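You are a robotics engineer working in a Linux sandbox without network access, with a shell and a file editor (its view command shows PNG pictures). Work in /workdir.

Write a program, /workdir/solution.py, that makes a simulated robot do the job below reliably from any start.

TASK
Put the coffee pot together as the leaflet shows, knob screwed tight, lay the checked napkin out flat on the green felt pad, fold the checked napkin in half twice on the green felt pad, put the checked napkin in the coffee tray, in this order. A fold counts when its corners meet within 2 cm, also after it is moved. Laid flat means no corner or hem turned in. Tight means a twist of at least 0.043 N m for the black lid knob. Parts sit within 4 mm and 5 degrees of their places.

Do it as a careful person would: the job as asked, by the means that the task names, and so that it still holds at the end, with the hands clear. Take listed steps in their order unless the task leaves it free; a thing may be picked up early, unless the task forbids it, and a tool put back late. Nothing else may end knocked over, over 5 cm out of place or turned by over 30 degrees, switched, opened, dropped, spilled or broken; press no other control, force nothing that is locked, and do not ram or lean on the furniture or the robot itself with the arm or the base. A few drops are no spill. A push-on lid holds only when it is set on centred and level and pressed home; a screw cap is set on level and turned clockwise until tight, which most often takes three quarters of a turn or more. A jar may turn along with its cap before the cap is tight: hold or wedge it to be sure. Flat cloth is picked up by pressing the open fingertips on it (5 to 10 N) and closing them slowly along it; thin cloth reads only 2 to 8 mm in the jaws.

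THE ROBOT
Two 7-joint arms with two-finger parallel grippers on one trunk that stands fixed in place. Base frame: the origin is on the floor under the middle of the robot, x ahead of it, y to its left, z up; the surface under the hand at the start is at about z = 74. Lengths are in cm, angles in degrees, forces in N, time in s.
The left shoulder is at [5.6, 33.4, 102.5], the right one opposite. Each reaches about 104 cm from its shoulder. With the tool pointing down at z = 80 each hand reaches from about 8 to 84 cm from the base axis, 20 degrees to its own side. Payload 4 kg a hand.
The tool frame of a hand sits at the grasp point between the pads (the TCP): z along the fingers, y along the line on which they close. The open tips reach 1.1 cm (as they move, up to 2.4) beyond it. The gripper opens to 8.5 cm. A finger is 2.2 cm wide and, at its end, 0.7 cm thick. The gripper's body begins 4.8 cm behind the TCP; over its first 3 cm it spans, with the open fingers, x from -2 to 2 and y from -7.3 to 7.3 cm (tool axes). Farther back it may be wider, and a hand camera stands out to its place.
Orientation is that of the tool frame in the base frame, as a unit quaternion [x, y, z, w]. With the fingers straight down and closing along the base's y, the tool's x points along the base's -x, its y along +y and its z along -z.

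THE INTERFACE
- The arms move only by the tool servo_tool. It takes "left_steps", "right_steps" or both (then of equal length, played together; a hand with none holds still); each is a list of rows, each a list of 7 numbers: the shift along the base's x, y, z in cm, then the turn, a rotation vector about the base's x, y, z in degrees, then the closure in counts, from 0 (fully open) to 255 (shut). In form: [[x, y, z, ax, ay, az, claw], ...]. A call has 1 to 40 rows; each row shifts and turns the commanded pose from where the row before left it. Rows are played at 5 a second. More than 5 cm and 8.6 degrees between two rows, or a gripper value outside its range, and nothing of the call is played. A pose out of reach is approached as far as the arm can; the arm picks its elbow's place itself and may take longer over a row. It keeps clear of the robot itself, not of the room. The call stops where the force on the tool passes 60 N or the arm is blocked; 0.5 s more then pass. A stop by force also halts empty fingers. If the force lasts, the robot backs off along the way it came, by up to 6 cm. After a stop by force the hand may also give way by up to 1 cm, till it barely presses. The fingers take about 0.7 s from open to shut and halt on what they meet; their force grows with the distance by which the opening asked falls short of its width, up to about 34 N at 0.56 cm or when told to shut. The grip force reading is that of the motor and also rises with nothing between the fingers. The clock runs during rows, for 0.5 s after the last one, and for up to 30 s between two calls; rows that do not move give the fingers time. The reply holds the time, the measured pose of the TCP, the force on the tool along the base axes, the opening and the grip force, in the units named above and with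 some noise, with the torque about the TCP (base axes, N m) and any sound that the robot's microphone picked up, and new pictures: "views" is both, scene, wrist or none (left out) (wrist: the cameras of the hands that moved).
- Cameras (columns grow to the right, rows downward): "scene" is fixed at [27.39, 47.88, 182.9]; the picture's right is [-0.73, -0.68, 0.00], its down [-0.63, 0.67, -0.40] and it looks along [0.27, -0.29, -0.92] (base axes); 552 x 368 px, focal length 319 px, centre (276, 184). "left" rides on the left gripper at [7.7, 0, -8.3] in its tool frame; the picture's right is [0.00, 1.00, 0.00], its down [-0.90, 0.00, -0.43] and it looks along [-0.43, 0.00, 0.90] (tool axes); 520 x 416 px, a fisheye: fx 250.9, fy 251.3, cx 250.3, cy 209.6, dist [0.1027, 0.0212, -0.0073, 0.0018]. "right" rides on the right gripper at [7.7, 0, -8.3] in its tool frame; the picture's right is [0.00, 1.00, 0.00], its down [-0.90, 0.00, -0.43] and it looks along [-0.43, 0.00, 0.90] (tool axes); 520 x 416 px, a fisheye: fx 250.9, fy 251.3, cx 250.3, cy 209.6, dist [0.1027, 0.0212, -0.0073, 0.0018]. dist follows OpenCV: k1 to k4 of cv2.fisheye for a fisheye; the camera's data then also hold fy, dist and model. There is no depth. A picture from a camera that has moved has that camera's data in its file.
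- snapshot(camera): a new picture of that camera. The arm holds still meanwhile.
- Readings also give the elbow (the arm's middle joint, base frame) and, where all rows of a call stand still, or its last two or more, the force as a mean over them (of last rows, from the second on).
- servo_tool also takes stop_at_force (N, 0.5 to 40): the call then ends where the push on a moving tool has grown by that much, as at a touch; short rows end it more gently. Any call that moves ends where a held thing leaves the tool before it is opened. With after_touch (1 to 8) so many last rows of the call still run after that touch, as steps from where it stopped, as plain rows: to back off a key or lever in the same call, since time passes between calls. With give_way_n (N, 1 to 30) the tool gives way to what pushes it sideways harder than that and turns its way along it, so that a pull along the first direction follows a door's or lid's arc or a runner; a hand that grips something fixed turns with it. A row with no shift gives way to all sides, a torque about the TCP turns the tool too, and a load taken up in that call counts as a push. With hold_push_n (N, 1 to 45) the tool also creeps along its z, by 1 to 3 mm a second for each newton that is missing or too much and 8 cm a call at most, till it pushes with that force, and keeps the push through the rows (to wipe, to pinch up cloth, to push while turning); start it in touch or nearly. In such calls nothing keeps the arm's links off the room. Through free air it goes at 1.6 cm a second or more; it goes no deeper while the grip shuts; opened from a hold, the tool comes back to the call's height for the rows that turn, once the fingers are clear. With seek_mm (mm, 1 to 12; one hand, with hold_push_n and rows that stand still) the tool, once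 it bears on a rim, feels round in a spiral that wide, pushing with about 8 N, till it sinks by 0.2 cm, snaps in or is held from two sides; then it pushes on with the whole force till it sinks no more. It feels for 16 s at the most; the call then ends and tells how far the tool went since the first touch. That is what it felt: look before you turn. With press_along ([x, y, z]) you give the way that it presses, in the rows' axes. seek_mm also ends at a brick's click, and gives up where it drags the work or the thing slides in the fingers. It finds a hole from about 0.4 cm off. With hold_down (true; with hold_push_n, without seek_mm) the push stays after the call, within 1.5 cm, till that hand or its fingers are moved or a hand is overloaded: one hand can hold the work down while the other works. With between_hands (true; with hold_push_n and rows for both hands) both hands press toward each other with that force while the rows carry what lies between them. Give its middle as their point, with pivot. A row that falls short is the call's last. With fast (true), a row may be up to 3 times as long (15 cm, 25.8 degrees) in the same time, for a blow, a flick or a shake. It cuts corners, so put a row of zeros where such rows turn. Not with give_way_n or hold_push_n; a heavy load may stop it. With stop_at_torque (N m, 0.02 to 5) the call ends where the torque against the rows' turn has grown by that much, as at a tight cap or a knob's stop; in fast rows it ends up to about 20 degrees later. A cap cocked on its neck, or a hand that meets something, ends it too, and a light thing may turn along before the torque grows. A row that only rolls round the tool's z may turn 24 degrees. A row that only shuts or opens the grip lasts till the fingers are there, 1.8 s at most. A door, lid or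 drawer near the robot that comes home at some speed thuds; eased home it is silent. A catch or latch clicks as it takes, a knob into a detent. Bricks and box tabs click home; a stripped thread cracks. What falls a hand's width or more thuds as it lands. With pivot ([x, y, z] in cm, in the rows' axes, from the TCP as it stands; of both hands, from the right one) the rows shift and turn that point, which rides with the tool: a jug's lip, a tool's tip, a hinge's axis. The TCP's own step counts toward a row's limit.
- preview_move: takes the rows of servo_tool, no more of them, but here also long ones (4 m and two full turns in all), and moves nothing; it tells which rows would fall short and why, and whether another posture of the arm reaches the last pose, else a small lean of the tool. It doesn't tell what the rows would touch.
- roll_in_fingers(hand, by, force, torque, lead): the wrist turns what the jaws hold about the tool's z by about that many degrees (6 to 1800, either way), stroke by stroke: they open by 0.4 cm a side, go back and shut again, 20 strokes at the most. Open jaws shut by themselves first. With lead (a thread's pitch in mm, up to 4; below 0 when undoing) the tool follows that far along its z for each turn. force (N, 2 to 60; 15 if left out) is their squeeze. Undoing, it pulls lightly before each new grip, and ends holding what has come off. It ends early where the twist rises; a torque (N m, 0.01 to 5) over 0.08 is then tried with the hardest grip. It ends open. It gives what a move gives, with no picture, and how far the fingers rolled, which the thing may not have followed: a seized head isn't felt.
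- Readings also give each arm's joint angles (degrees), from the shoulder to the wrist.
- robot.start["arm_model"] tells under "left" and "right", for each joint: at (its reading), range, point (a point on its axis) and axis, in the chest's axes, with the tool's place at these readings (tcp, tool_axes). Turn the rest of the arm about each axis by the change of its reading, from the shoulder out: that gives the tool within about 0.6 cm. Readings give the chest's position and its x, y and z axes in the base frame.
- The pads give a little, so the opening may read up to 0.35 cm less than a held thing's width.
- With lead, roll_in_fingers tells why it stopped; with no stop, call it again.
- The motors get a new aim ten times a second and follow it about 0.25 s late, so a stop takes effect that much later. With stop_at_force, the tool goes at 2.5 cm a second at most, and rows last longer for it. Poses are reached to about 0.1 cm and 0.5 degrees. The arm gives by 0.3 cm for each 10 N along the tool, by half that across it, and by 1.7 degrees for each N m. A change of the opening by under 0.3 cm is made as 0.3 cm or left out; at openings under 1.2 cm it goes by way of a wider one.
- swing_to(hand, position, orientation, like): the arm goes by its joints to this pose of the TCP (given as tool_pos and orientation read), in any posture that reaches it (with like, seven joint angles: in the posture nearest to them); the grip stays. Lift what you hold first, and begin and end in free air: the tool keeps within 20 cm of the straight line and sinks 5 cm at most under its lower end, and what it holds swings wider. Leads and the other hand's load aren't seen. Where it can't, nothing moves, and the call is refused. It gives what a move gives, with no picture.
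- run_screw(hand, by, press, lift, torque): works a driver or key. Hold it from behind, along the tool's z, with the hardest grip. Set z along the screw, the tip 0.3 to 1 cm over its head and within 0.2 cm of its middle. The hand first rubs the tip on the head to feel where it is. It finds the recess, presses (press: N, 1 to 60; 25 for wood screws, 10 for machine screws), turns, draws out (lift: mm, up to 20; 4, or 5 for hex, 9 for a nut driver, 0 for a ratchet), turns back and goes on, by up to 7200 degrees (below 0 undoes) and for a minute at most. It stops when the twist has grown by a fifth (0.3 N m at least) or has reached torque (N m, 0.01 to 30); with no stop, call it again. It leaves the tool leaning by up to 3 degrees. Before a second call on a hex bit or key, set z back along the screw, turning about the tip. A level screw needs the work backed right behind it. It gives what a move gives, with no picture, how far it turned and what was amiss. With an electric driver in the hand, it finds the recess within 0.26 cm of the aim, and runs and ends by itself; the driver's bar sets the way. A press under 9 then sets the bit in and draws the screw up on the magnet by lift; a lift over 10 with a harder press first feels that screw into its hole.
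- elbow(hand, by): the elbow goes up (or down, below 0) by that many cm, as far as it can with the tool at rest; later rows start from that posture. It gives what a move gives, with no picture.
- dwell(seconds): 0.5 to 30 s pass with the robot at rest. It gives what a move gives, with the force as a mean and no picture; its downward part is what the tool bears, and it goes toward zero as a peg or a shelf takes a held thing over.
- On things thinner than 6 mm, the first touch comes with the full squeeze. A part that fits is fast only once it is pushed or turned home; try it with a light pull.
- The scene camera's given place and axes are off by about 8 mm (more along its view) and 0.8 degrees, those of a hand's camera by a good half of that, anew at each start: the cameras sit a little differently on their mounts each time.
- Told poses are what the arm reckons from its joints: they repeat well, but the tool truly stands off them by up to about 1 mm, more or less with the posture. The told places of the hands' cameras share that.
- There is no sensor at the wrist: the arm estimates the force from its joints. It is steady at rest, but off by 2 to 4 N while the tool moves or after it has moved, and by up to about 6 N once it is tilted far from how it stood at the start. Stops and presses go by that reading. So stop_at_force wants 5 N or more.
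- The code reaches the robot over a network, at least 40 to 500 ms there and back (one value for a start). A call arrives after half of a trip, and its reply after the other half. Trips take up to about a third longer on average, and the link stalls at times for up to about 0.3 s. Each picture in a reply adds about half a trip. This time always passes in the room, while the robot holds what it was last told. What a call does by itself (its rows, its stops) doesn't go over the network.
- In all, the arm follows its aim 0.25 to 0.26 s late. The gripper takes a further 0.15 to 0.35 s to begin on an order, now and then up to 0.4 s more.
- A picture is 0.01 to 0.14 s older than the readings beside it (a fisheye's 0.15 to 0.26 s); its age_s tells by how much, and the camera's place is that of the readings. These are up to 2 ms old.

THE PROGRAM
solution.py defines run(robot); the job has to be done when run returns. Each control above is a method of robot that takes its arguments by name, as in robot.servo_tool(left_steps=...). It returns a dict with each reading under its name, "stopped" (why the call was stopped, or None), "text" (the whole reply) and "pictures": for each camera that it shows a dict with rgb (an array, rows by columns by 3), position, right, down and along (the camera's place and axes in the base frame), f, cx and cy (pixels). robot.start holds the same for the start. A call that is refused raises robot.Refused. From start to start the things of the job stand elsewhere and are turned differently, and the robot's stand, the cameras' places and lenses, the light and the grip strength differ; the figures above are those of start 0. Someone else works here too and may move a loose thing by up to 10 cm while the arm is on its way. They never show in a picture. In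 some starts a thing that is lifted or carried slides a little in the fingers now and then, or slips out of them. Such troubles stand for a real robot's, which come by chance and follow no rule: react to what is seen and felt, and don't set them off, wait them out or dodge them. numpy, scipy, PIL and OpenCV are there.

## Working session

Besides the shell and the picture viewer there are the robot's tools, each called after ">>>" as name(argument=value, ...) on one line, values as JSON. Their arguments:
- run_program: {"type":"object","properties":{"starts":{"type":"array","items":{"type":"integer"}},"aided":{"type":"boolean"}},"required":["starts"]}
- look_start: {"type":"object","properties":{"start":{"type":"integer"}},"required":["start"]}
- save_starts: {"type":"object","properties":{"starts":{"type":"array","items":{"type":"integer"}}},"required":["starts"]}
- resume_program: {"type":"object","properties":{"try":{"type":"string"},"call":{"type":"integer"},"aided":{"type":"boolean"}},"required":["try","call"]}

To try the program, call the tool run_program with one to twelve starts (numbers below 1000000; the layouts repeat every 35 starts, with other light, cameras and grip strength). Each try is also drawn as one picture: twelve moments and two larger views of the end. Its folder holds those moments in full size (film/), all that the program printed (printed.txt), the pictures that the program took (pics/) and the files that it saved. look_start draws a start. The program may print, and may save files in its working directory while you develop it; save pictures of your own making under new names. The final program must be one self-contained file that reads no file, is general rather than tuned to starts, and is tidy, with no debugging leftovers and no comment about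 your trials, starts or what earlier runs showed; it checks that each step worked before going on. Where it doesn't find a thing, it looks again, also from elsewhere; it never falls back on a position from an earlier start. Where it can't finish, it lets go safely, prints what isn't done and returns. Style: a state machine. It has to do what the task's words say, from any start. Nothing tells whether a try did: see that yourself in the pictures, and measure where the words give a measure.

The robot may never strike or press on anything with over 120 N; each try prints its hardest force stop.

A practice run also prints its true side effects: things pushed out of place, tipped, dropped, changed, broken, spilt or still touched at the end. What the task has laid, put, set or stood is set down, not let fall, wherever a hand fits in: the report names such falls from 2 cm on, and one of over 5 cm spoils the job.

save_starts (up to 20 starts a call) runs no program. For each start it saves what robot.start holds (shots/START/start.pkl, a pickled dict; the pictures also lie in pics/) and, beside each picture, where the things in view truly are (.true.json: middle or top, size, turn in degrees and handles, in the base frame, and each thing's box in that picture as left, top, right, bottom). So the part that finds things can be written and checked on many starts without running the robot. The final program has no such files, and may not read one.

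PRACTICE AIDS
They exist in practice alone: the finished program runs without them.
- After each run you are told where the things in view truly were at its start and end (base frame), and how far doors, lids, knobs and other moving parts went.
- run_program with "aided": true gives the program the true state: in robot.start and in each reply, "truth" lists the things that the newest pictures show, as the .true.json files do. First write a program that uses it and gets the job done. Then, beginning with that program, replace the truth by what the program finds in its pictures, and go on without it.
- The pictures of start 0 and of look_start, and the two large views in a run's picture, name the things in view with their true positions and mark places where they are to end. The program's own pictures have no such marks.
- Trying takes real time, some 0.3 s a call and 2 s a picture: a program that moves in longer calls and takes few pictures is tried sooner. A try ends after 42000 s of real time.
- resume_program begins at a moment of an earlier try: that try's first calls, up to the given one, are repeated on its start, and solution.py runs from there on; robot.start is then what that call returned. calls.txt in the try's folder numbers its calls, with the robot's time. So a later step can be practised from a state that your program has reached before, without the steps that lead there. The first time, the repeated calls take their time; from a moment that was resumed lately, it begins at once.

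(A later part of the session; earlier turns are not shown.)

```bash
cd /workdir; cat src/d_table.py src/e_parts.py src/f_cloth.py
```

```text
# ---------------------------------------------------------------- the pad and the tray

class Rectangle(namedtuple("Rectangle", "centre yaw size")):
    """An upright rectangle on the table; size is along yaw and across it."""

    @classmethod
    def around(cls, xy):
        centre, size, yaw = cv2.minAreaRect(np.asarray(xy, np.float32))
        swapped = round((yaw - wrap(yaw, 90)) / 90) % 2
        return cls(np.array(centre), wrap(yaw, 90), np.array(size[::-1] if swapped else size))

    @property
    def axes(self):
        return heading(np.array([self.yaw, self.yaw + 90]))

    def place(self, local):
        return self.centre + np.asarray(local) @ self.axes

    @property
    def corners(self):
        return self.place(self.size / 2 * np.array([[-1, -1], [1, -1], [1, 1], [-1, 1]]))

    def beyond(self, xy):
        """How far places lie outside; negative inside."""
        return (np.abs((np.asarray(xy)[..., :2] - self.centre) @ self.axes.T) - self.size / 2).max(-1)

    def sides(self, count):
        """Points along the four sides, and the outward direction at each."""
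        normals = np.repeat(heading(np.arange(4) * 90), count, 0)
        along = np.tile(np.linspace(-0.88, 0.88, count), 4)[:, None] * normals[:, ::-1]
        return self.place((normals + along) * self.size / 2), normals @ self.axes


def find_pad(view):
    """The green patch on the table, roughly, or None."""
    chart = Chart(view.on_plane(view.middle, PAD_TOP), 60, 0.4)
    rgb, seen = view.colours(at(chart.xy, PAD_TOP))
    green = largest(chart.depth(seen & (chart.blur(greenness(rgb), 0.4) > 0.1)) > 1.0)
    if green.sum() * chart.cell ** 2 < 300:
        return None
    return Rectangle.around(chart.xy[chart.depth(~green) < 1.0])


def calibrate(views, pad):
    """Fits a camera's mount and the pad to the pad's edges as seen with the hand turned several ways.

    Returns the mount, the pad and the typical misfit.
    """
    def rectangle(state):
        return Rectangle(state[6:8], state[8], state[9:])

    def misfit(state, edges):
        gaps = []
        for view, pixels in zip(views, edges):
            view.remount(state[:6])
            gaps.append(rectangle(state).beyond(view.on_plane(pixels, PAD_TOP)))
        return np.concatenate(gaps + [0.1 * state[:6]])

    state = np.r_[np.zeros(6), pad.centre, pad.yaw, pad.size]
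    for reach in (2.0, 1.0, 0.7):
        points, outward = rectangle(state).sides(40)
        edges = []
        for view in views:
            view.remount(state[:6])
            pixels, found = falling_edges(view, at(points, PAD_TOP), at(outward, 0), reach,
                                          lambda rgb: rgb[..., 1] - rgb[..., 0], 6)
            beside, _ = view.colours(at(points[:, None] + outward[:, None] * [[-reach], [reach]], PAD_TOP))
            edges.append(pixels[found & (greenness(beside[:, 0]) > 0.08) & (blueness(beside[:, 1]) < 0.1)])
        fit = least_squares(misfit, state, args=(edges,), loss="cauchy", f_scale=reach / 8)
        state = fit.x
    return state[:6], rectangle(state), np.median(np.abs(fit.fun)) if len(fit.fun) > 150 else np.inf


TRAY_SIZE, TRAY_RIM, TRAY_FLOOR = np.array([22.5, 21.0]), TABLE + 3.0, TABLE + 0.5


def find_tray(view, centre, pad):
    """The tray, known by its light, narrow rim around wood yellower than the table; None if it is not in sight."""
    chart = Chart(centre, 36, 0.2)
    rgb, seen = view.colours(at(chart.xy, TRAY_RIM))
    seen &= pad.beyond(chart.xy) > 0
    light = lightness(rgb)
    ridge = seen * np.tanh((chart.blur(light, 0.15) - chart.blur(light, 0.7)) / 0.06)
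    yellow = seen * np.tanh((yellowness(rgb) - np.median(yellowness(rgb)[seen])) / 0.05)
    best, best_value = None, 0.0
    for yaw in range(-90, 90, 2):
        beyond = Rectangle(np.zeros(2), yaw, TRAY_SIZE).beyond(Chart((0, 0), 16, chart.cell).xy)
        rim, floor = np.abs(beyond + 0.3) < 0.25, beyond < 0
        place, value = chart.peak(cv2.filter2D(ridge, -1, rim / rim.sum()) + cv2.filter2D(yellow, -1, floor / floor.sum()))
        if value > best_value:
            best, best_value = Rectangle(place, yaw, TRAY_SIZE), value
    note("tray", best, best_value)
    return best if best_value > 1.2 else None


# ---------------------------------------------------------------- the parts of the pot

def paleness(rgb):
    return 0.15 * lightness(rgb) - blueness(rgb)


def darkness(rgb):
    return -0.3 * lightness(rgb)


def coolness(rgb):
    """White enamel and bare metal are less warm than the wood, and mostly lighter."""
    return 3 * blueness(rgb) + 0.5 * lightness(rgb)


# All parts are round. Each is known by one circle, across which a feature of the colour drops outward.
# A sighting counts from the quality least on.
Ring = namedtuple("Ring", "radius height feature least")
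# The jaws, open by gap, take a part at this radius and this deep below its top, and then read width.
Grasp = namedtuple("Grasp", "radius depth gap width")
# seat is the height of the part's foot over the table once it is in place.
Part = namedtuple("Part", "name radius height seat ring grasp")

POT = Part("pot", 5.5, 12.0, 0.0, Ring(4.2, 12.0, paleness, 0.2), Grasp(4.4, 2.0, 3.0, 0.5))
CHAMBER = Part("filter chamber", 4.6, 8.0, 10.6, Ring(4.12, 8.0, paleness, 0.2), Grasp(4.25, 2.2, 3.0, 0.5))
TAMPER = Part("tamper", 3.3, 5.5, 11.0, Ring(3.3, 0.15, coolness, 0.3), Grasp(0.0, 1.5, 3.2, 1.6))
SIEVE = Part("water sieve", 4.6, 1.9, 17.0, Ring(4.6, 1.9, coolness, 0.3), Grasp(4.0, 1.3, 3.2, 1.1))
LID = Part("lid", 4.6, 3.1, 18.0, Ring(4.6, 1.2, blueness, 0.22), Grasp(0.0, 0.55, 2.5, 0.55))
KNOB = Part("knob", 1.3, 2.3, 20.5, Ring(1.3, 1.6, darkness, 0.17), Grasp(0.0, 1.3, 4.5, 2.55))
TAMPER_HEAD = Ring(0.78, 5.5, lightness, 0.3)
LEAFLET = (CHAMBER, TAMPER, SIEVE, LID, KNOB)

Sighting = namedtuple("Sighting", "foot axis quality")


def ring_map(view, chart, ring, foot_z):
    """For each place: how well the ring fits there (up to 1), and how much of it is in sight."""
    rgb, seen = view.colours(at(chart.xy, foot_z + ring.height))
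    slope = np.stack(np.gradient(chart.blur(ring.feature(rgb), 0.12), chart.cell), -1)
    slope *= (seen / (norm(slope) + 0.15))[..., None]
    reach = int(ring.radius / chart.cell) + 3
    offsets = chart.cell * (np.moveaxis(np.indices((2 * reach + 1,) * 2), 0, -1) - reach)
    inset = 0.18 if ring.feature is paleness else 0.0  # blurring spreads a thin rim inward
    band = np.exp(-0.5 * ((norm(offsets) - ring.radius + inset) / 0.12) ** 2)
    band /= band.sum()
    fit = -sum(cv2.filter2D(slope[..., k], -1, band * unit(offsets)[..., k]) for k in range(2))
    return fit, cv2.filter2D(seen.astype(np.float32), -1, band)


def face_fits(view, chart, part, foot_z):
    """For each place: whether what lies within the part's ring has the part's colour (0 to 1)."""
    rgb, _ = view.colours(at(chart.xy, foot_z + part.ring.height))
    blue = chart.blur(blueness(rgb) > 0.17, part.ring.radius / 2)
    if part is LID:
        return np.clip(2 * blue, 0, 1)
    fits = np.clip(1.5 - 2.5 * blue, 0, 1)
    if part is KNOB:
        light = lightness(rgb)
        fits *= np.clip((chart.blur(light, 2.5) - chart.blur(light, 0.6)) / 0.3, 0, 1)
    return fits


def fit_ring(view, ring, foot, axis=UP, loose=False):
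    """Refines where a part stands; if loose, also its height and tilt. Quality is the share of the ring that fits."""
    def pose(state):
        return foot + ring.height * axis + state[:3], unit(axis + at(state[3:], 0))

    def misfit(state, rays):
        centre, normal = pose(state)
        hits = view.origin + rays * ((centre - view.origin) @ normal / (rays @ normal))[:, None]
        return np.r_[norm(hits - centre) - ring.radius, stiffness * state]

    stiffness = np.array([0.03, 0.03, 0.03, 0.3, 0.3] if loose else [0.01, 0.01, 30, 300, 300])
    state, quality = np.zeros(5), 0.0
    tolerance = max(0.12, 1.3 * norm(foot + ring.height * axis - view.origin) / view.focal[0])
    for reach in (4 * tolerance, 2.5 * tolerance):
        centre, normal = pose(state)
        outward = unit(np.cross(at(heading(np.arange(0, 360, 4)), 0), normal))
        points = centre + ring.radius * outward
        pixels, found = falling_edges(view, points, outward, reach, ring.feature, 0.04)
        if found.sum() < 15:
            return Sighting(foot, axis, 0.0)
        fit = least_squares(misfit, state, args=(view.rays(pixels[found]),), loss="soft_l1", f_scale=0.03)
        state = fit.x
        quality = (np.abs(fit.fun[:-5]) < tolerance).sum() / max(view.colours(points[None])[1].sum(), 30)
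    centre, normal = pose(state)
    return Sighting(centre - ring.height * normal, normal, quality)


def find_part(views, part, centre, half, foot_z=TABLE, others=()):
    """The best sighting of the upright part within half of centre, clear of others, given as (part, foot)."""
    chart = Chart(centre, half + part.ring.radius + 1, 0.15)
    total, weights = 0.0, []
    for view in views:
        fit, seen = ring_map(view, chart, part.ring, foot_z)
        steepness = np.clip(-unit(at(chart.xy, foot_z + part.ring.height) - view.origin)[..., 2], 0, 1) ** 2
        total = total + steepness * fit * face_fits(view, chart, part, foot_z)
        weights.append(steepness * seen)
    score = total / np.maximum(sum(weights), 0.6) * (np.abs(chart.xy - centre[:2]).max(-1) <= half)
    for other, foot in others:
        score *= norm(chart.xy - foot[:2]) > other.radius + part.radius - 1
    sightings = []
    for _ in range(4):
        place, value = chart.peak(score)
        score *= norm(chart.xy - place) > 1
        view = views[np.argmax([chart.read(weight, place) for weight in weights])]
        sighting = fit_ring(view, part.ring, at(place, foot_z))
        sightings.append(sighting._replace(quality=sighting.quality * value))
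    return max(sightings, key=lambda sighting: sighting.quality)


def sag_of(view, part, foot):
    """How far below the given place of its foot the part is seen."""
    ring, sags = part.ring, np.arange(-1.2, 2.0, 0.03)
    outward = at(heading(np.arange(0, 360, 5)), 0)
    centres = foot + (ring.height - sags)[:, None, None] * UP
    (inner, seen), (outer, seen_too) = (view.colours(centres + (ring.radius + out) * outward) for out in (-0.1, 0.1))
    drop = np.tanh((ring.feature(inner) - ring.feature(outer)) / 0.3) * (seen & seen_too)
    return sags[np.argmax(drop.sum(1) / np.maximum((seen & seen_too).sum(1), 15))]


def spout_line(views, foot):
    """The direction in which the pot's spout and handle stand out."""
    directions = heading(np.arange(0, 360, 5))
    points = at(foot[:2] + directions[:, None] * np.arange(6.5, 9.1, 0.5)[:, None], foot[2] + 9)
    looks = [view.colours(points) for view in views]
    blue = np.min([np.where(seen, blueness(rgb), np.inf) for rgb, seen in looks], 0)
    return directions[np.argmax(np.nan_to_num(blue, posinf=0).mean(1).reshape(2, -1).sum(0))]


# ---------------------------------------------------------------- seeing the napkin

SIDE, CHECK, STRIPE = 31.2, 3.9, 1.1
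HALO = 0.25  # by which the light cloth outshines the dark felt around it

# A point of the outline: the bearing from it into the cloth, how much it looks like a corner of the napkin
# (0 to 1), and how many of that corner's two hems are striped.
Tip = namedtuple("Tip", "place inward likeness stripes")


class Quadrangle(namedtuple("Quadrangle", "corners hems missing waviness")):
    """Corners, anticlockwise from the near right one; side lengths; how much of each corner's tip is not
    seen; and how far the outline strays from the sides."""

    @property
    def centre(self):
        return self.corners.mean(0)

    @property
    def middles(self):
        return (self.corners + np.roll(self.corners, -1, 0)) / 2

    @property
    def yaw(self):
        return float(wrap(bearing(np.roll(self.corners, -1, 0) - self.corners), 90).mean())


def cloth_mask(chart, rgb, seen, on_pad):
    """The cells that hang together with the napkin's red stripes and are neither felt nor wood; None if none."""
    rgb = chart.blur(rgb, 0.12)
    red, light = redness(rgb), lightness(rgb)
    stripes = seen & (red - chart.blur(red, 0.9) > 0.012) & (red > np.median(red[seen & ~on_pad]) + 0.03)
    stripes &= largest(chart.depth(~stripes) < 1.7)
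    if stripes.sum() * chart.cell ** 2 < 12:
        return None
    away = chart.depth(~stripes)
    felt = on_pad & (greenness(rgb) > 0.5 * np.percentile(np.r_[greenness(rgb)[on_pad & seen], 0.2], 90))
    labels = np.full(seen.shape, cv2.GC_PR_BGD, np.uint8)
    labels[chart.depth(away < 2.2) > 1.9] = cv2.GC_PR_FGD
    labels[chart.depth(away < 2.0) > 2.6] = cv2.GC_FGD
    labels[(away > 5.5) | felt | ~seen] = cv2.GC_BGD
    features = np.clip(np.stack([60 * light - 150, 110 + 600 * yellowness(rgb), 110 + 400 * red], -1), 0, 255)
    cv2.grabCut(features.astype(np.uint8), labels, None, None, None, 3, cv2.GC_INIT_WITH_MASK)
    on_wood = (labels % 2 == 1) & ((away < 1) | (light > np.percentile(light[stripes], 20) - 0.2))
    mask = np.where(on_pad, seen & ~felt & (away < 5.5), on_wood)
    return ndimage.binary_fill_holes(largest(chart.blur(mask, 0.22) > 0.5))


class Cloth:
    """The napkin as one picture shows it from above."""

    def __init__(self, view, centre, room):
        self.chart = chart = Chart(centre, 34, 0.15)
        ground, pad = at(chart.xy, PAD_TOP + 0.1), room.pad
        rgb, seen = view.colours(ground)
        x, y = np.moveaxis(chart.xy - pad.centre, -1, 0)
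        table = (x > -pad.size[0] / 2 - 2) & ((x < 24) | (y < -14))
        clear = (np.abs(room.tray.beyond(chart.xy)) > 1.2) & (chart.depth(chart.blur(blueness(rgb), 0.4) < 0.2) > 1.0)
        self.mask = cloth_mask(chart, rgb, seen & table & clear, pad.beyond(chart.xy) < -0.3)
        if self.mask is None:
            raise Trouble("the napkin is not in sight")
        self.red = redness(rgb)
        self.cells = chart.xy[self.mask]
        self.area, self.centre = len(self.cells) * chart.cell ** 2, self.cells.mean(0)
        self.outline = chart.xy[self.mask & (chart.depth(self.mask) < 1.2 * chart.cell)]
        self.whole = chart.read(chart.depth(seen), self.outline).min() > 0.5

    def tips(self):
        """The points of the outline, sharpest first."""
        reach = 3.0
        disc = norm(Chart((0, 0), reach, self.chart.cell).xy) < reach
        angles = 360 * self.chart.read(cv2.filter2D(self.mask.astype(np.float32), -1, disc / disc.sum()), self.outline)
        tips = []
        while angles.min() < 155:
            place = self.outline[np.argmin(angles)]
            tips.append(self.match_corner(place, bearing(self.cells[norm(self.cells - place) < 5.5].mean(0) - place)))
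            angles[norm(self.outline - place) < 3.5] = 360
        return tips

    def match_corner(self, place, inward):
        """Lays the pattern of each of the napkin's corners, with its two hems, over this point of the outline."""
        cell, before, size, play = 0.25, 4, 42, 12
        along = (np.arange(size) - before + 0.5) * cell
        u, v = np.meshgrid(along, along, indexing="ij")
        body = (np.minimum(u, v) > 0.2) & (u + v > 3)
        hems = np.sign(np.minimum(u, v)) * (np.abs(np.abs(np.minimum(u, v)) - 0.65) < 0.35) * (u + v > 3)
        lines = [(along % CHECK < STRIPE) if striped else (along % CHECK > CHECK - STRIPE) for striped in (0, 1)]
        wide = (np.moveaxis(np.indices((size + play + 6,) * 2), 0, -1) - before - play + 0.5) * cell
        red = np.where(self.mask, np.clip(self.red, *np.percentile(self.red[self.mask], [20, 95])),
                       np.median(self.red[self.mask]))
        best = Tip(place, float(inward), 0.0, 0)
        for angle in inward + np.arange(-24, 25, 3):
            points = place + wide @ heading(np.array([angle - 45, angle + 45]))
            edges = cv2.matchTemplate(self.chart.read(self.mask, points), np.float32(hems / (hems > 0).sum()), cv2.TM_CCORR)
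            patch = self.chart.read(red, points)
            for first, second in itertools.product((0, 1), (0, 1)):
                pattern = np.float32(lines[first][:, None] + 1.0) * np.float32(lines[second] + 1.0)
                match = cv2.matchTemplate(patch, pattern, cv2.TM_CCOEFF_NORMED, mask=body.astype(np.uint8))
                likeness = float((np.nan_to_num(match, posinf=0) * np.maximum(edges, 0)).max())
                if likeness > best.likeness:
                    best = best._replace(likeness=likeness, stripes=first + second)
        return best

    def quadrangle(self):
        """Where the outline's four sides meet if they are drawn on straight, and how the outline departs from them."""
        corners = Rectangle.around(self.outline).corners
        for band in (3.5, 1.5, 0.8):
            corners = np.array([self.meeting_point(corners[k], corners[[k - 1, (k + 1) % 4]], band) for k in range(4)])
        hems = np.roll(corners, -1, 0) - corners
        offsets = self.outline[:, None] - corners
        off_hem = np.abs(np.einsum("nkd,kd->nk", offsets, heading(bearing(hems) + 90))).min(1)
        between = norm(offsets).min(1) > 4.5
        corners += np.sqrt(2) * HALO * unit(corners.mean(0) - corners)
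        return Quadrangle(corners, norm(hems) - 2 * HALO, norm(offsets).min(0), off_hem[between].max(initial=0))

    def meeting_point(self, corner, neighbours, band):
        normals, levels = [], []
        for span in neighbours - corner:
            axes = heading(bearing(span) + np.array([0, 90]))
            along, aside = ((self.outline - corner) @ axes.T).T
            near = (along > 0.11 * norm(span)) & (along < 5 + 0.3 * norm(span)) & (np.abs(aside) < band)
            if near.sum() < 12:
                return corner
            slope, offset = np.polyfit(along[near], aside[near], 1)
            normals.append(axes[1] - slope * axes[0])
            levels.append(normals[-1] @ corner + offset)
        return np.linalg.lstsq(normals, levels)[0]


def far_end(views, piece):
    """Refits a Rectangle of cloth on the felt to what {side: view} show of its far corners; None if they do not show."""
    def moved(state):
        return piece._replace(centre=piece.centre + state[:2], yaw=piece.yaw + state[2])

    def misfit(state, edges):
        return np.r_[moved(state).beyond(edges) - 0.1, 0.02 * state]

    state = np.zeros(3)
    for reach in (3.0, 1.0):
        points, outward = moved(state).sides(50)
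        edges = []
        for side, view in views.items():
            near = np.abs(norm(points - moved(state).place(piece.size / 2 * [1, side])) - 6.5) < 4
            pixels, found = falling_edges(view, at(points[near], PAD_TOP + 0.15), at(outward[near], 0), reach,
                                          lambda rgb: -np.clip(greenness(rgb), 0.03, 1), 0.04)
            edges.append(view.on_plane(pixels[found], PAD_TOP + 0.15))
        fit = least_squares(misfit, state, args=(np.concatenate(edges),), loss="cauchy", f_scale=reach / 4)
        state = fit.x
    note("far_end", state, (np.abs(fit.fun) < 0.35).sum(), len(fit.fun))
    return moved(state) if (np.abs(fit.fun) < 0.35).sum() > 25 else None
```

```bash
cd /workdir; cat src/m_job.py
```

```text
# ---------------------------------------------------------------- the state machine

class Machine:
    """Each state is a method that does one step, checks it and returns the next state."""

    patience = 8

    def __init__(self, rig):
        self.rig, self.room = rig, rig.room
        self.visits = Counter()

    def run(self):
        """Runs from the state begin to the end; False where a state has been tried too often."""
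        state = self.begin
        while state is not None:
            self.visits[state.__name__] += 1
            if self.visits[state.__name__] > self.patience:
                with contextlib.suppress(Trouble, self.rig.robot.Refused):
                    self.abandon()
                return False
            try:
                state = state()
            except (Trouble, self.rig.robot.Refused) as trouble:
                print("%s: %s" % (state.__name__, trouble))
                state = self.recover
        return True

    def abandon(self):
        for arm in self.rig.arms:
            self.free_hand(arm)

    def raise_hand(self, arm, by):
        self.rig.move({arm: [arm.within_reach(arm.goal._replace(pos=arm.pos + by * UP))]}, step=1.5)

    def free_hand(self, arm):
        self.rig.grip(arm, min(arm.gap + 1.5, OPEN))
        self.raise_hand(arm, 8)

    def search_shift(self, state):
        """Nothing at first; then ever other and wider steps aside, for a state that looks for something."""
        return 4 * min(self.visits[state] - 1, 3) * heading(130 * self.visits[state])

    def sight_tray(self, near):
        arm = self.rig.right
        view = self.rig.look(arm, viewpoint(at(near, TABLE), 40, 0, (30, 0)))
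        tray = find_tray(view, near, self.room.pad)
        self.room.tray = tray or self.room.tray
        return tray

    def rest_goal(self, arm):
        beside = 0.0 if self.room.pad is None else self.room.pad.centre[1]
        return Goal(np.array([48.0, beside + 36 * arm.side, TABLE + 34]), attitude(0, (14, 0)), OPEN)

    def park(self, arm):
        if norm(arm.pos - self.rest_goal(arm).pos) > 2:
            self.rig.travel(arm, self.rest_goal(arm))
        if abs(arm.joints[2]) > 25:
            self.rig.swing(arm, self.rest_goal(arm))


class Bearings(Machine):
    """Finds the pad and calibrates both hand cameras on it."""

    duty = "finding the green pad"

    def begin(self):
        for arm in self.rig.arms:
            self.rig.swing(arm, self.rest_goal(arm))
        return self.seek_pad

    def recover(self):
        return self.begin

    def seek_pad(self):
        ahead = np.array([58.0, (0, 15, -15)[(self.visits["seek_pad"] - 1) % 3], TABLE])
        self.room.pad = find_pad(self.rig.look(self.rig.right, viewpoint(ahead, 44)))
        return self.seek_pad if self.room.pad is None else self.calibrate_camera

    def calibrate_camera(self):
        arm = self.rig.left if self.rig.right.mount.any() else self.rig.right
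        middle = at(self.room.pad.centre, PAD_TOP)
        views = [self.rig.look(arm, viewpoint(middle + [0, aside * arm.side, 0], distance, yaw * arm.side, lean))
                 for aside, distance, yaw, lean in ((10, 36, 80, (8, 0)), (-10, 36, -70, (8, 0)), (0, 42, 0, (14, 0)))]
        mount, pad, misfit = calibrate(views, find_pad(views[-1]) or self.room.pad)
        if misfit > 0.1 or np.abs(mount).max() > 3:
            raise Trouble("the pad's edges do not fit")
        arm.mount, self.room.pad = mount, pad
        return self.seek_tray if arm is self.rig.right else None

    def seek_tray(self):
        if not self.sight_tray(self.room.pad.centre + [22, -32] + self.search_shift("seek_tray")):
            return self.seek_tray
        self.park(self.rig.right)
        return self.calibrate_camera


class Assembly(Machine):
    """Stacks the parts on the pot in the leaflet's order with the left hand, and screws the knob tight."""

    duty = "putting the coffee pot together"

    def __init__(self, rig):
        super().__init__(rig)
        self.arm = rig.left
        self.stack = [POT]
        self.feet = {}
        self.spout = heading(0)
        self.held = None
        self.sag = 0.0
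        self.set_in = self.threaded = False

    @property
    def part(self):
        return LEAFLET[len(self.stack) - 1]

    @property
    def stack_top(self):
        return TABLE + max(part.seat + part.height for part in self.stack)

    def record(self, part, foot):
        self.feet[part] = foot
        self.room.posts[part.name] = [(foot, part.radius, foot[2] + part.height)]
        if part is POT:
            self.room.posts[part.name] += [(foot[:2] + out * self.spout, 1.5, foot[2] + part.height)
                                           for out in (-8.7, -6.5, 6.5, 8.7)]

    def holding(self, part):
        return self.arm.asked_gap == SHUT and -0.3 < self.arm.gap - part.grasp.width < 0.5

    def held_pose(self):
        """The held part's foot and axis in the base frame."""
        foot, axis = self.held
        return self.arm.pos + self.arm.axes @ foot, self.arm.axes @ axis

    def note_held(self, foot, axis):
        self.held = (foot - self.arm.pos) @ self.arm.axes, axis @ self.arm.axes

    def carrying_goal(self, foot, yaw):
        """The goal that holds the part upright with its foot there."""
        axes = attitude(yaw)
        axis = axes @ self.held[1]
        axes = turn(unit(np.cross(axis, UP)) * np.degrees(np.arccos(np.clip(axis[2], -1, 1)))) @ axes
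        return Goal(foot - axes @ self.held[0], axes, SHUT)

    def carry(self, part, foot, yaw):
        rim = self.held[0] + part.radius * unit(np.cross(at(heading(np.arange(0, 360, 30)), 0), self.held[1]))
        self.rig.travel(self.arm, self.carrying_goal(foot, yaw), rim, (part.name,), step=3)

    def grasp_goal(self, part):
        """The most upright grasp of the part that the arm reaches with room around the hand."""
        foot, grasp, arm = self.feet[part], part.grasp, self.arm
        options = []
        for swing, side, tilt in itertools.product(range(-140, 141, 20), (1, -1), (0, 8, 16, 24)):
            yaw = bearing(arm.outward(foot)) + swing
            axes = attitude(yaw, tilt * heading(yaw))
            tips = foot + at(side * grasp.radius * heading(yaw + 90), part.height - grasp.depth + tilt / 90)
            goal = Goal(tips - tip_length(grasp.width) * axes[:, 2], axes, grasp.gap)
            room = self.room.clearance(arm.outline(goal), self.beneath(part))
            slack = arm.slack(goal._replace(pos=goal.pos + 4 * UP))
            options.append((min(room, 3) + 5 * min(slack, 0.3) - tilt / 16 - abs(swing) / 200, goal))
        return max(options, key=lambda option: option[0])[1]

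    def beneath(self, part):
        """The names of the part and of those that it stands on."""
        return [other.name for other, foot in self.feet.items() if norm((foot - self.feet[part])[:2]) < 3]

    def sight(self, view, part, half):
        """Looks for the part around where it was; how far it has moved, or None if it is not there."""
        foot = self.feet[part]
        sighting = find_part([view], part, foot, half, foot[2])
        note("sight", part.name, sighting.foot, sighting.quality)
        if sighting.quality < part.ring.least:
            return None
        self.record(part, sighting.foot)
        return norm(sighting.foot - foot)

    def take(self, part):
        """Grips the part, unless a look on the way shows that it stands elsewhere."""
        rig, arm = self.rig, self.arm
        goal = self.grasp_goal(part)
        grip = goal.pos - self.feet[part]
        on_table = self.feet[part][2] < TABLE + 1
        hovers = [Goal(part.height * UP - 4.5 * goal.axes[:, 2], goal.axes, OPEN),
                  goal._replace(pos=grip + (part.grasp.depth + 0.8) * UP)]
        for hover in hovers:
            hover = arm.within_reach(hover._replace(pos=self.feet[part] + hover.pos))
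            if hover.gap == OPEN and (not on_table or self.room.clearance(arm.outline(hover), [part.name]) < 1.5):
                continue
            rig.travel(arm, hover if on_table else hover._replace(pos=hover.pos + 2.5 * UP))
            moved = self.sight(rig.picture(arm), part, 3) if on_table else 0
            if moved is None or moved > 0.7:
                raise Trouble("the %s is not where it was" % part.name)
        goal = goal._replace(pos=self.feet[part] + grip)
        rig.go({arm: [goal._replace(pos=at(goal.pos, arm.pos[2] - 0.4)), goal]}, stop_at_force=10)
        rig.grip(arm, SHUT)
        if not self.holding(part):
            raise Trouble("the jaws read %.1f cm on the %s" % (arm.gap, part.name))
        across = (self.feet[part] - arm.pos) @ arm.axes[:, 1]
        self.note_held(self.feet[part] + arm.axes[:, 1] * (np.sign(across) * part.grasp.radius - across), UP)
        self.sag = sag_of(rig.picture(arm), part, self.held_pose()[0])
        note("gripped", part.name, arm.gap, "nominal", err(part, self.held_pose()[0] + part.height / 2 * UP, arm), self.sag)

    def lower(self, *feet):
        """Lowers the held part's foot through these places till it is borne; how far short it stopped."""
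        arm = self.arm
        grip = arm.pos - self.held_pose()[0]
        for _ in range(2):
            ahead = [foot for foot in feet[:-1] if foot[2] < self.held_pose()[0][2]] + [feet[-1]]
            self.rig.move({arm: [Goal(foot + grip) for foot in ahead]}, step=0.3, stop_at_force=7)
            if self.held_pose()[0][2] - feet[-1][2] < 0.15:
                break
        return self.held_pose()[0][2] - feet[-1][2]

    def let_go(self, part):
        foot = self.held_pose()[0]
        self.rig.grip(self.arm, part.grasp.width + 1.4)
        self.held = None
        self.record(part, foot)
        rise = part.grasp.depth + (3.5 if part is TAMPER else 1.5)
        self.raise_hand(self.arm, rise + 0.5)

    def look_down_on(self, part):
        target = at(self.feet[POT], max(self.stack_top, TABLE + part.seat + part.height))
        return self.rig.look(self.arm, viewpoint(target, 23, bearing(self.arm.outward(target))))

    # The states.

    def begin(self):
        return self.survey

    def recover(self):
        if self.held is not None and self.holding(self.part):
            return self.set_aside
        self.held = None
        self.free_hand(self.arm)
        if self.threaded:
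            return self.screw
        near_stack = POT in self.feet and norm((self.arm.pos - self.feet[POT])[:2]) < 10
        return self.inspect if near_stack else self.survey

    def abandon(self):
        if self.held is not None and self.holding(self.part):
            self.set_aside()
        super().abandon()

    def survey(self):
        middle = self.room.pad.centre + [0, 40]
        shift = 4 * heading(130 * self.visits["survey"]) * (self.visits["survey"] > 1)
        views = [self.rig.look(self.arm, viewpoint(at(middle + shift + offset, TABLE), 40, 0, lean))
                 for offset, lean in (((-8, -4), (14, 0)), ((10, -2), (25, 0)), ((0, 12), (14, 10)))]
        found = []
        for part in (POT, LID, CHAMBER, SIEVE, TAMPER, KNOB):
            if part in self.stack[1:]:
                continue
            shown = self.topmost if part is POT else part
            sighting = find_part(views, shown, middle, 32, TABLE + shown.seat * (part is POT), found)
            note("survey", part.name, sighting.foot, sighting.quality)
            if sighting.quality < shown.ring.least:
                if part in (POT, self.part):
                    return self.survey
                continue
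            found.append((part, at(sighting.foot, TABLE if part is POT else self.room.ground(sighting.foot))))
            if part is POT:
                self.spout = spout_line(views, found[0][1])
                self.shift_stack(shown, sighting.foot)
            else:
                self.record(*found[-1])
        return self.measure_pot if len(self.stack) == 1 else self.pick

    @property
    def topmost(self):
        return max(self.stack, key=lambda part: part.seat + part.height)

    def shift_stack(self, part, foot):
        """Follows the whole stack if one of its parts shows that it has been moved."""
        if POT not in self.feet:
            self.record(POT, foot)
        shift = at(foot - self.feet[part], 0)
        if norm(shift) > 0.6:
            for member in self.stack:
                self.record(member, self.feet[member] + shift)
        return norm(shift) > 0.6

    def measure_pot(self):
        moved = self.sight(self.look_down_on(POT), POT, 3)
        if moved is None:
            return self.survey
        return self.draw_pot if norm(self.overreach()) > 0.6 else self.pick

    def overreach(self):
        """The shift of the pot that lets an upright hand work on top of the stack."""
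        top = Goal(at(self.feet[POT], TABLE + 26), attitude(0))
        return self.arm.within_reach(top).pos - top.pos

    def draw_pot(self):
        shift = self.overreach()
        self.take(POT)
        start = self.arm.pos + 0.6 * UP
        self.rig.move({self.arm: [Goal(start), Goal(start + shift + 0.5 * unit(shift))]}, step=0.5)
        self.lower(at(self.held_pose()[0], TABLE))
        self.let_go(POT)
        self.record(POT, at(self.feet[POT], TABLE))
        return self.measure_pot

    def pick(self):
        if self.part not in self.feet:
            return self.survey
        self.take(self.part)
        self.rig.go({self.arm: [Goal(self.arm.pos + 2.5 * UP)]}, step=1)
        if self.part is KNOB and self.held[1][2] > -0.998:
            return self.set_aside
        return self.offer

    def set_aside(self):
        """Stands the part on the pad, to take it afresh."""
        spot = at(self.room.pad.centre + [-4, 4], PAD_TOP)
        self.carry(self.part, spot + 2 * UP, 0)
        self.lower(spot)
        self.let_go(self.part)
        self.record(self.part, spot)
        return self.survey

    def offer(self):
        """Holds the part just short of the stack, where one picture shows both."""
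        part, outward = self.part, self.arm.outward(self.feet[POT])
        self.carry(part, at(self.feet[POT][:2] - 8.5 * outward, self.stack_top + 2.5), bearing(outward))
        if not self.holding(part):
            raise Trouble("the %s has slipped out" % part.name)
        view = self.rig.picture(self.arm)
        below = find_part([view], self.topmost, self.feet[self.topmost], 11, self.feet[self.topmost][2])
        note("below", below.foot - self.feet[self.topmost], below.quality)
        if below.quality < self.topmost.ring.least:
            raise Trouble("the pot is not where it was")
        if self.shift_stack(self.topmost, below.foot):
            return self.set_aside if part is CHAMBER and norm(self.overreach()) > 0.6 else self.offer
        slid = sag_of(view, part, self.held_pose()[0]) - self.sag
        note("slid", slid)
        if slid > 0.3 and part is not KNOB:
            self.note_held(self.held_pose()[0] - slid * UP, UP)
        self.record(self.topmost, below.foot if self.topmost is not POT else (below.foot + self.feet[POT]) / 2)
        note("held", part.name, self.arm.gap, "nominal", err(part, self.held_pose()[0] + part.height / 2 * UP, self.arm))
        return self.start_thread if part is KNOB else self.seat

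    def seat(self):
        """Enters the mouth below at its middle, and comes to rest on the pot's axis."""
        part, arm = self.part, self.arm
        mouth = at(self.feet[self.topmost], self.stack_top)
        over = self.carrying_goal(mouth + 2 * UP, bearing(arm.outward(mouth)))
        self.rig.go({arm: [over]}, step=2, rest=1)
        short = self.lower(mouth + 0.3 * UP, mouth - 0.3 * UP, at(self.feet[POT], TABLE + part.seat + 0.2),
                           at(self.feet[POT], TABLE + part.seat))
        note("short", short)
        if short > (2.0 if part is TAMPER else 0.45):
            self.rig.move({arm: [over]}, step=1)
            return self.offer if self.visits["seat"] % 2 else self.set_aside
        self.let_go(part)
        self.set_in = True
        return self.inspect

    def inspect(self):
        """Looks whether the part sits in its place, or lies on top of the stack."""
        part = self.part
        view = self.look_down_on(part)
        shown = part._replace(ring=TAMPER_HEAD) if part is TAMPER else part
        seated = find_part([view], shown, self.feet[POT], 2, TABLE + part.seat)
        note("inspect", part.name, seated.foot - self.feet[POT], seated.quality, "ERR", err(part, seated.foot + part.height / 2 * UP))
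        if self.set_in and seated.quality > shown.ring.least and norm((seated.foot - self.feet[POT])[:2]) < 0.35:
            self.record(part, seated.foot)
            self.stack.append(part)
            self.visits.clear()
            self.set_in = False
            return None if part is KNOB else self.pick
        self.set_in = False
        if self.threaded:
            return self.screw
        atop = find_part([view], part, self.feet[POT], 5, self.stack_top)
        best = max(seated, atop, key=lambda sighting: sighting.quality)
        note("atop", atop.foot - self.feet[POT], atop.quality)
        if best.quality < part.ring.least:
            return self.survey
        self.record(part, best.foot)
        return self.pick

    def twist(self, angle, push):
        """Turns the knob clockwise while pressing, so that friction holds the lid."""
        count = int(angle / 12) + 1
        row = [0.0, 0.0, 0.0, *map(float, self.arm.axes[:, 2] * angle / count), counts(SHUT)]
        stopped = self.rig.play({self.arm: [[0.0] * 6 + [counts(SHUT)]] * 3 + [row] * count}, hold_push_n=push)
        if stopped:
            raise Trouble(stopped)

    def start_thread(self):
        """Sets the knob on the stud and gives it a first turn; it has caught if the lid then rises with it."""
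        rig, arm, lid = self.rig, self.arm, self.feet[LID]
        over = self.carrying_goal(at(lid, self.stack_top + 1.5), bearing(arm.outward(lid)) + STROKE / 2)
        rig.go({arm: [over._replace(pos=at(arm.pos, over.pos[2])), over]}, step=2)
        rig.settle(arm, over)
        short = self.lower(at(lid, TABLE + KNOB.seat + THREAD))
        note("short", short)
        if short > 0.2 or self.visits["start_thread"] > 1:
            rig.play({arm: [[0.0] * 6 + [counts(SHUT)]] * 3}, hold_push_n=6, seek_mm=3)
        self.twist(STROKE, 5)
        low, sag = arm.pos, sag_of(rig.picture(arm), LID, lid)
        rig.settle(arm, Goal(low + 0.7 * UP), step=0.5)
        risen = sag - sag_of(rig.picture(arm), LID, lid)
        note("risen", risen, arm.pos - low)
        if risen < 0.3:
            return self.offer
        rig.move({arm: [Goal(low + 0.1 * UP)]}, step=0.3)
        self.held, self.threaded = None, True
        return self.screw

    def screw(self):
        """Runs the knob down with a turn to spare, then presses harder: the lid slips only above the wanted twist."""
        rig, arm = self.rig, self.arm
        grip = at(self.feet[POT], TABLE + KNOB.seat + KNOB.height - 1.2 + tip_length(KNOB.grasp.width))
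        middle, loose = bearing(arm.outward(grip)), KNOB.grasp.width + 1.7
        if norm(arm.pos - grip) > 2:
            rig.travel(arm, Goal(grip + 2.5 * UP, attitude(middle), loose))
        for angle, push in [(STROKE, 5)] * 6 + [(45, 12)] * 2:
            rig.grip(arm, loose)
            rig.move({arm: [Goal(grip + push / 15 * UP, attitude(middle + angle / 2))]})
            rig.settle(arm, Goal(grip))
            rig.grip(arm, SHUT)
            if not self.holding(KNOB):
                self.threaded = False
                raise Trouble("the knob is not on the lid")
            self.twist(angle, push)
        self.note_held(at(grip, TABLE + KNOB.seat), UP)
        self.let_go(KNOB)
        self.set_in = True
        return self.inspect


STROKE = 220
THREAD = 0.3
```

```bash
cd /workdir; cat dev/t_pf.py dev/ld.py dev/t_plan.py dev/ed.py dev/lg.sh dev/last.sh; ls runs | tail -30; grep -E "CLOTH|PAIR|ONE|plan|pinched|PRINT|STRETCH" runs/050_start0/log.txt | cut -c1-220
```

```text
from t_seq import *
import re
ims=[]
for r in runs(*sys.argv[1:]):
    V={v.i:v for v in load(r)}; L=open(r+'/log.txt').read().split('\n'); pic=None; pre=None
    for i,l in enumerate(L):
        if 'FLAT' in l or 'FOLD' in l: break
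        if ' pic ' in l: pic=int(l.split(' pic ')[1].split()[0])
        if 'PAIR' in l or 'ONE' in l: tips=re.findall(r'array\(\[([^\]]*)\]\), inward=([-\d.]+), likeness=([\d.]+)',l)
        if 'pinched' in l:
            g=eval(l.split('pinched')[1])
            if min(g)<.015:
                j=max(k for k in range(i) if 'hold_push' in L[k]); 
                def P(l): return re.findall(r'\|(\w) (\[[^\]]*\]) F(\[[^\]]*\]) T\S+ g(\S+)',l)
                for a,b,c in zip(P(L[j-1]),P(L[j]),g):
                    if c<.015:
                        p=np.array(eval(a[1])); t=min(tips,key=lambda t:norm(np.array(eval(t[0]))-p[:2])); tp=np.array(eval(t[0]))
                        im,px=draw(V[pic],8,.08,tp,False); cv2.arrowedLine(im,px(tp),px(tp+3.8*heading(float(t[1]))),(0,0,0),1); cv2.circle(im,px(p),3,(255,255,0),1)
                        ims.append(label(im,f'g{a[3]}>{b[3]} z{p[2]}>{eval(b[1])[2]}',195))
mont(ims,'o.png',7,1)
import pickle,glob,sys
sys.path.insert(0,'/workdir/dev')
import builtins; builtins.note=lambda *a:None
from lib import *
import lib
from mont import mont
np.set_printoptions(precision=2,suppress=True,linewidth=200)
def load(run):
    out=[]
    for i,d in enumerate(pickle.load(open(run+'/log.pkl','rb'))):
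        v=View.__new__(View); v.__dict__.update(d['view']); v.rgb=cv2.imdecode(v.rgb,1); v.tool=Goal(*v.tool); v.mount=d['mount']; v.mask_hand(4 if d['mount'].any() else 20)
        v.tag,v.truth,v.arm,v.i,v.call,v.run=d['tag'],d['truth'],d['arm'],i,d['call'],run.split('/')[-1]; out.append(v)
    return out
def runs(*pre): return [r for p in pre for r in sorted(glob.glob(f'/workdir/runs/{p}*' if '_' not in p else f'/workdir/runs/{p}'),key=lambda s:int(s.split('start')[-1]))]
def label(im,s,y=12): im=np.ascontiguousarray(im); cv2.putText(im,s,(3,y),0,.45,(0,0,0),3); cv2.putText(im,s,(3,y),0,.45,(255,255,0),1); return im

def loadcal(run):
    V=load(run); M=pickle.load(open('/workdir/dev/mounts.pkl','rb'))
    for v in V:
        if not v.mount.any(): v.remount(M[run.split('start')[-1],v.arm][0]); v.mask_hand(4)
    return V
def disp(a): return np.ascontiguousarray(np.clip(a,0,255).astype(np.uint8)[::-1,::-1])
from ld import *
import pickle,json
class FR:
    def __init__(s,n): s.start=pickle.load(open(f'/workdir/shots/{n}/start.pkl','rb'))
def rigof(n):
    rig=Rig(FR(n)); T={}
    for f in glob.glob(f'/workdir/shots/{n}/pics/*.true.json'):
        j=json.load(open(f)); j=j['things'] if isinstance(j,dict) else j
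        for a in j: T[a['name']]=a
    r=rig.room; r.pad=Rectangle(np.array(T['green felt pad']['top'][:2]),0,np.array([39,38.5])); t=T['coffee tray']; r.tray=Rectangle(np.array(t.get('top',t.get('centre'))[:2]),t['yaw'],TRAY_SIZE)
    t=T.get('blue enamel pot') or dict(centre=r.pad.centre+[7,25],yaw=0); c=np.array(t['centre'][:2])
    r.posts['pot']=[(c,5.5,86.),(c,4.6,94),(c,1.5,97)]+[(c+o*heading(t['yaw']),1.5,86.) for o in(-8.7,-6.5,6.5,8.7)]
    return rig
if __name__=='__main__':
  for n in range(0,20,2):
    rig=rigof(n); M=ClothWork(rig); L,R=rig.arms; p=rig.room.pad.centre
    near,far=p+[-14,-16.6],p+[1.6,-16.6]
    W=Nip(far+1.5*heading(135),225,6.2,0,(-2,)); out=[]
    for nip in (Nip(near+2*heading(45),135,6),Nip(near+[1.5,2.5],90,3.5),Nip(near+[1,1.6],0,4)):
        g=M.pinch_goals({L:nip,R:W}); out.append(g and ([np.round(np.r_[yaw_and_lean(x.axes)]).astype(int).tolist() for x in g.values()],round(float(M.apart(g)),1)))
    print(n,p,out)
def sub(f,*pairs):
    p='/workdir/src/'+f; s=open(p).read()
    for a,b in zip(pairs[::2],pairs[1::2]):
        if s.count(a)!=1: print('!!',f,s.count(a),'matches for',a[:70])
        s=s.replace(a,b)
    open(p,'w').write(s)
def cut(f,a,b,new):
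    p='/workdir/src/'+f; s=open(p).read(); i=s.index(a); j=s.index(b,i+1) if b else len(s)
    open(p,'w').write(s[:i]+new+s[j:])
#!/bin/bash
# compact log: lg.sh run [width]
grep -v ' pic ' /workdir/runs/$1/log.txt -h | sed -e 's/servo_tool//; s/ q\[[^]]*\]//g; s/|[0-9]*\] */] /; s/, /,/g; s/  */ /g' -e "s/'//g" | cut -c1-${2:-200}
#!/bin/bash
cd /workdir; date; r=$(ls runs | tail -1); echo $r; dev/lg.sh $r 250 | grep -E 'FLAT|PLAN'; dev/tr.sh ${r%%_*} 2>&1 | cut -c1-250; tail -n1 runs/$r/log.txt
042_start3
043_start3
044_start3
045_start3
046_start3
047_start3
048_start3
049_start3
050_start0
050_start1
050_start10
050_start11
050_start2
050_start3
050_start4
050_start5
050_start6
050_start7
050_start8
050_start9
051_start3
052_start5
053_start5
054_start5
055_start5
056_start5
057_start5
058_start5
059_start5
060_start5
[58|57] CLOTH area 193.12 open 0.20 [ 5.63 15.58 15.73 20.4 ] [0.08 1.88 1.28 1.58] 4.79 [[43.3, -4.1, 74.1], [40.6, -12.7, 74.6], [50.3, -15.0, 79.6], [51.6, -5.1, 74.1]]
[58|58] ONE Tip(place=array([ 40.7379466 , -12.81895791]), inward=28.09289125690744, likeness=0.12424524128437042, stripes=0)
[68|104] pinched [0.93]
[83|153] CLOTH area 459.29 open 0.45 [14.67 31.39 21.52 31.25] [ 0.06  0.43 12.9   1.18] 8.52 [[53.1, 1.6, 74.5], [55.9, 30.8, 76.9], [56.3, 6.1, 76.1], [54.9, -2.4, 74.6]]
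[83|153] plan 30.17 True
[83|153] PAIR False Tip(place=array([55.4879466 , 32.18104209]), inward=-96.11831334875133, likeness=0.17562460899353027, stripes=0) Tip(place=array([40.4879466 ,  6.38104209]), inward=-1.9239840224110392, likeness=0.105
[104|253] pinched [0.25, 0.19]
[113|312] STRETCH 29.25 [-0.5 -3.6 -3.4] [-1.1  4.1  0.9]
[137|404] CLOTH area 692.95 open 0.69 [24.55 29.8  28.28 30.03] [0.58 9.59 0.66 0.09] 7.30 [[65.6, 1.3, 74.5], [74.2, 29.0, 74.5], [48.3, 22.0, 74.5], [60.1, -6.7, 74.1]]
[137|405] plan -22.27 True
[137|405] PAIR True Tip(place=array([48.7379466 , 21.93104209]), inward=-31.064523988701318, likeness=0.846519947052002, stripes=0) Tip(place=array([60.2879466 , -6.26895791]), inward=72.61052560273785, likeness=0.789793
[155|445] pinched [0.0, 0.0]
[155|445] PRINT lay_by_two: the fingers do not hold the cloth
[175|461] CLOTH area 720.09 open 0.72 [26.28 29.92 27.71 31.06] [0.78 8.55 0.08 1.  ] 7.01 [[66.1, 0.3, 74.6], [74.2, 29.0, 74.5], [49.2, 21.1, 74.5], [58.8, -8.0, 74.1]]
[175|461] plan -18.79 True
[175|461] PAIR True Tip(place=array([59.23854566, -7.69763997]), inward=64.3098838536516, likeness=0.7938942909240723, stripes=1) Tip(place=array([49.48854566, 20.95236003]), inward=-29.098054668890292, likeness=0.851018
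[197|519] pinched [0.0, 0.0]
[197|519] PRINT lay_by_two: the fingers do not hold the cloth
[217|536] CLOTH area 730.17 open 0.72 [27.43 29.81 27.72 30.92] [0.94 8.82 0.21 1.09] 7.11 [[66.0, -0.1, 74.6], [74.3, 28.2, 74.6], [49.5, 20.2, 74.5], [57.8, -9.1, 74.1]]
[217|537] plan 74.19 True
[217|537] PAIR True Tip(place=array([75.96766546, 27.65292715]), inward=-127.38203784945547, likeness=0.6938349604606628, stripes=1) Tip(place=array([50.01766546, 20.30292715]), inward=-33.813886692958555, likeness=0.849
[236|607] pinched [0.19, 0.0]
[236|607] PRINT lay_by_two: the fingers do not hold the cloth
[254|632] CLOTH area 736.40 open 0.73 [27.58 30.27 28.21 30.69] [0.83 9.22 0.35 1.02] 7.07 [[67.1, 0.9, 74.6], [75.3, 28.8, 74.5], [50.4, 21.5, 74.5], [59.2, -7.4, 74.1]]
[254|632] plan 72.46 True
[254|632] PAIR True Tip(place=array([76.90859668, 29.82329723]), inward=-124.18445653606705, likeness=0.7676324248313904, stripes=0) Tip(place=array([50.80859668, 21.57329723]), inward=-31.19097870315367, likeness=0.8274
[270|684] pinched [0.28, 0.15]
[279|746] STRETCH 20.24 [ 0.  -4.4 -1.9] [ 0.5  2.9 -2. ]
[300|827] CLOTH area 728.10 open 0.71 [24.37 26.56 28.71 27.49] [0.6  0.72 2.36 0.45] 1.50 [[47.9, 25.1, 74.5], [71.9, 23.4, 75.2], [65.4, 3.5, 74.7], [47.0, 0.8, 74.6]]
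[300|828] plan 1.25 True
[300|828] PAIR False Tip(place=array([47.9879466 , 28.08104209]), inward=-46.02652815608408, likeness=0.47873082756996155, stripes=2) Tip(place=array([47.3879466 ,  0.48104209]), inward=47.866255110023424, likeness=0.827
[324|916] pinched [0.19, 0.19]
[331|953] STRETCH 25.11 [ 1.8 -3.1 -3. ] [ 0.8  2.8 -0.7]
[349|1015] CLOTH area 876.08 open 0.87 [31.18 28.46 28.82 27.27] [0.22 2.41 0.2  0.39] 0.62 [[73.4, 27.2, 76.2], [43.1, 25.2, 74.4], [42.7, 0.6, 74.5], [72.2, 2.2, 76.0]]
[349|1016] plan -88.16 True
[349|1016] PAIR True Tip(place=array([43.0379466 ,  0.78104209]), inward=44.0784968991315, likeness=0.8169518113136292, stripes=0) Tip(place=array([71.0879466 , -0.11895791]), inward=113.03770111411235, likeness=0.815922
[369|1070] pinched [0.0, 0.15]
[369|1070] PRINT lay_by_two: the fingers do not hold the cloth
[386|1098] CLOTH area 885.62 open 0.88 [31.08 28.4  29.42 27.47] [0.78 1.2  0.17 0.37] 0.62 [[73.9, 26.9, 75.8], [43.1, 24.6, 74.4], [43.1, 0.3, 74.5], [72.8, 0.8, 75.9]]
[386|1098] plan -0.32 True
[386|1098] PAIR True Tip(place=array([43.26917011, 27.31327493]), inward=-43.32576072748387, likeness=0.6444591879844666, stripes=1) Tip(place=array([43.41917011,  0.31327493]), inward=44.34699797997139, likeness=0.82384
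[409|1171] pinched [0.19, 0.03]
[412|1189] PRINT lay_by_two: the fingers do not hold the cloth
[431|1208] CLOTH area 295.69 open 0.29 [13.46 20.91 18.48 44.98] [ 0.59  1.23  2.   20.71] 6.45 [[51.6, 35.2, 74.1], [45.3, 20.1, 77.1], [48.0, 13.1, 74.6], [54.7, 16.1, 75.9]]
[431|1209] ONE Tip(place=array([41.9879466 , 16.38104209]), inward=37.459287375057954, likeness=0.19528238475322723, stripes=0)
[447|1292] pinched [0.28]
[462|1361] CLOTH area 197.37 open 0.19 [ 2.66 21.16  9.41 20.82] [0.19 1.43 1.26 1.06] 3.92 [[48.7, 12.6, 75.0], [54.2, 30.7, 74.5], [59.4, 28.5, 79.3], [57.2, 19.5, 76.0]]
[462|1361] ONE Tip(place=array([51.8879466 ,  9.08104209]), inward=84.80945516464313, likeness=0.16522948443889618, stripes=1)
[477|1423] pinched [0.15]
[492|1474] CLOTH area 375.37 open 0.37 [17.03 14.64 14.04 34.4 ] [2.59 0.12 0.05 0.94] 3.79 [[50.0, 27.8, 74.5], [61.0, 7.6, 77.4], [47.2, -2.5, 74.5], [56.2, 18.4, 74.5]]
[492|1475] plan 3.91 True
[492|1475] PAIR False Tip(place=array([49.9379466 , 27.98104209]), inward=-20.137807288572215, likeness=0.3148411810398102, stripes=1) Tip(place=array([47.8379466 , -2.76895791]), inward=71.1703596391563, likeness=0.2623
[515|1552] pinched [0.15, 0.15]
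[528|1624] STRETCH 40.40 [-0.2 -4.3  0.5] [ 0.2  5.4 -1.1]
[545|1677] PRINT Spreading False
```

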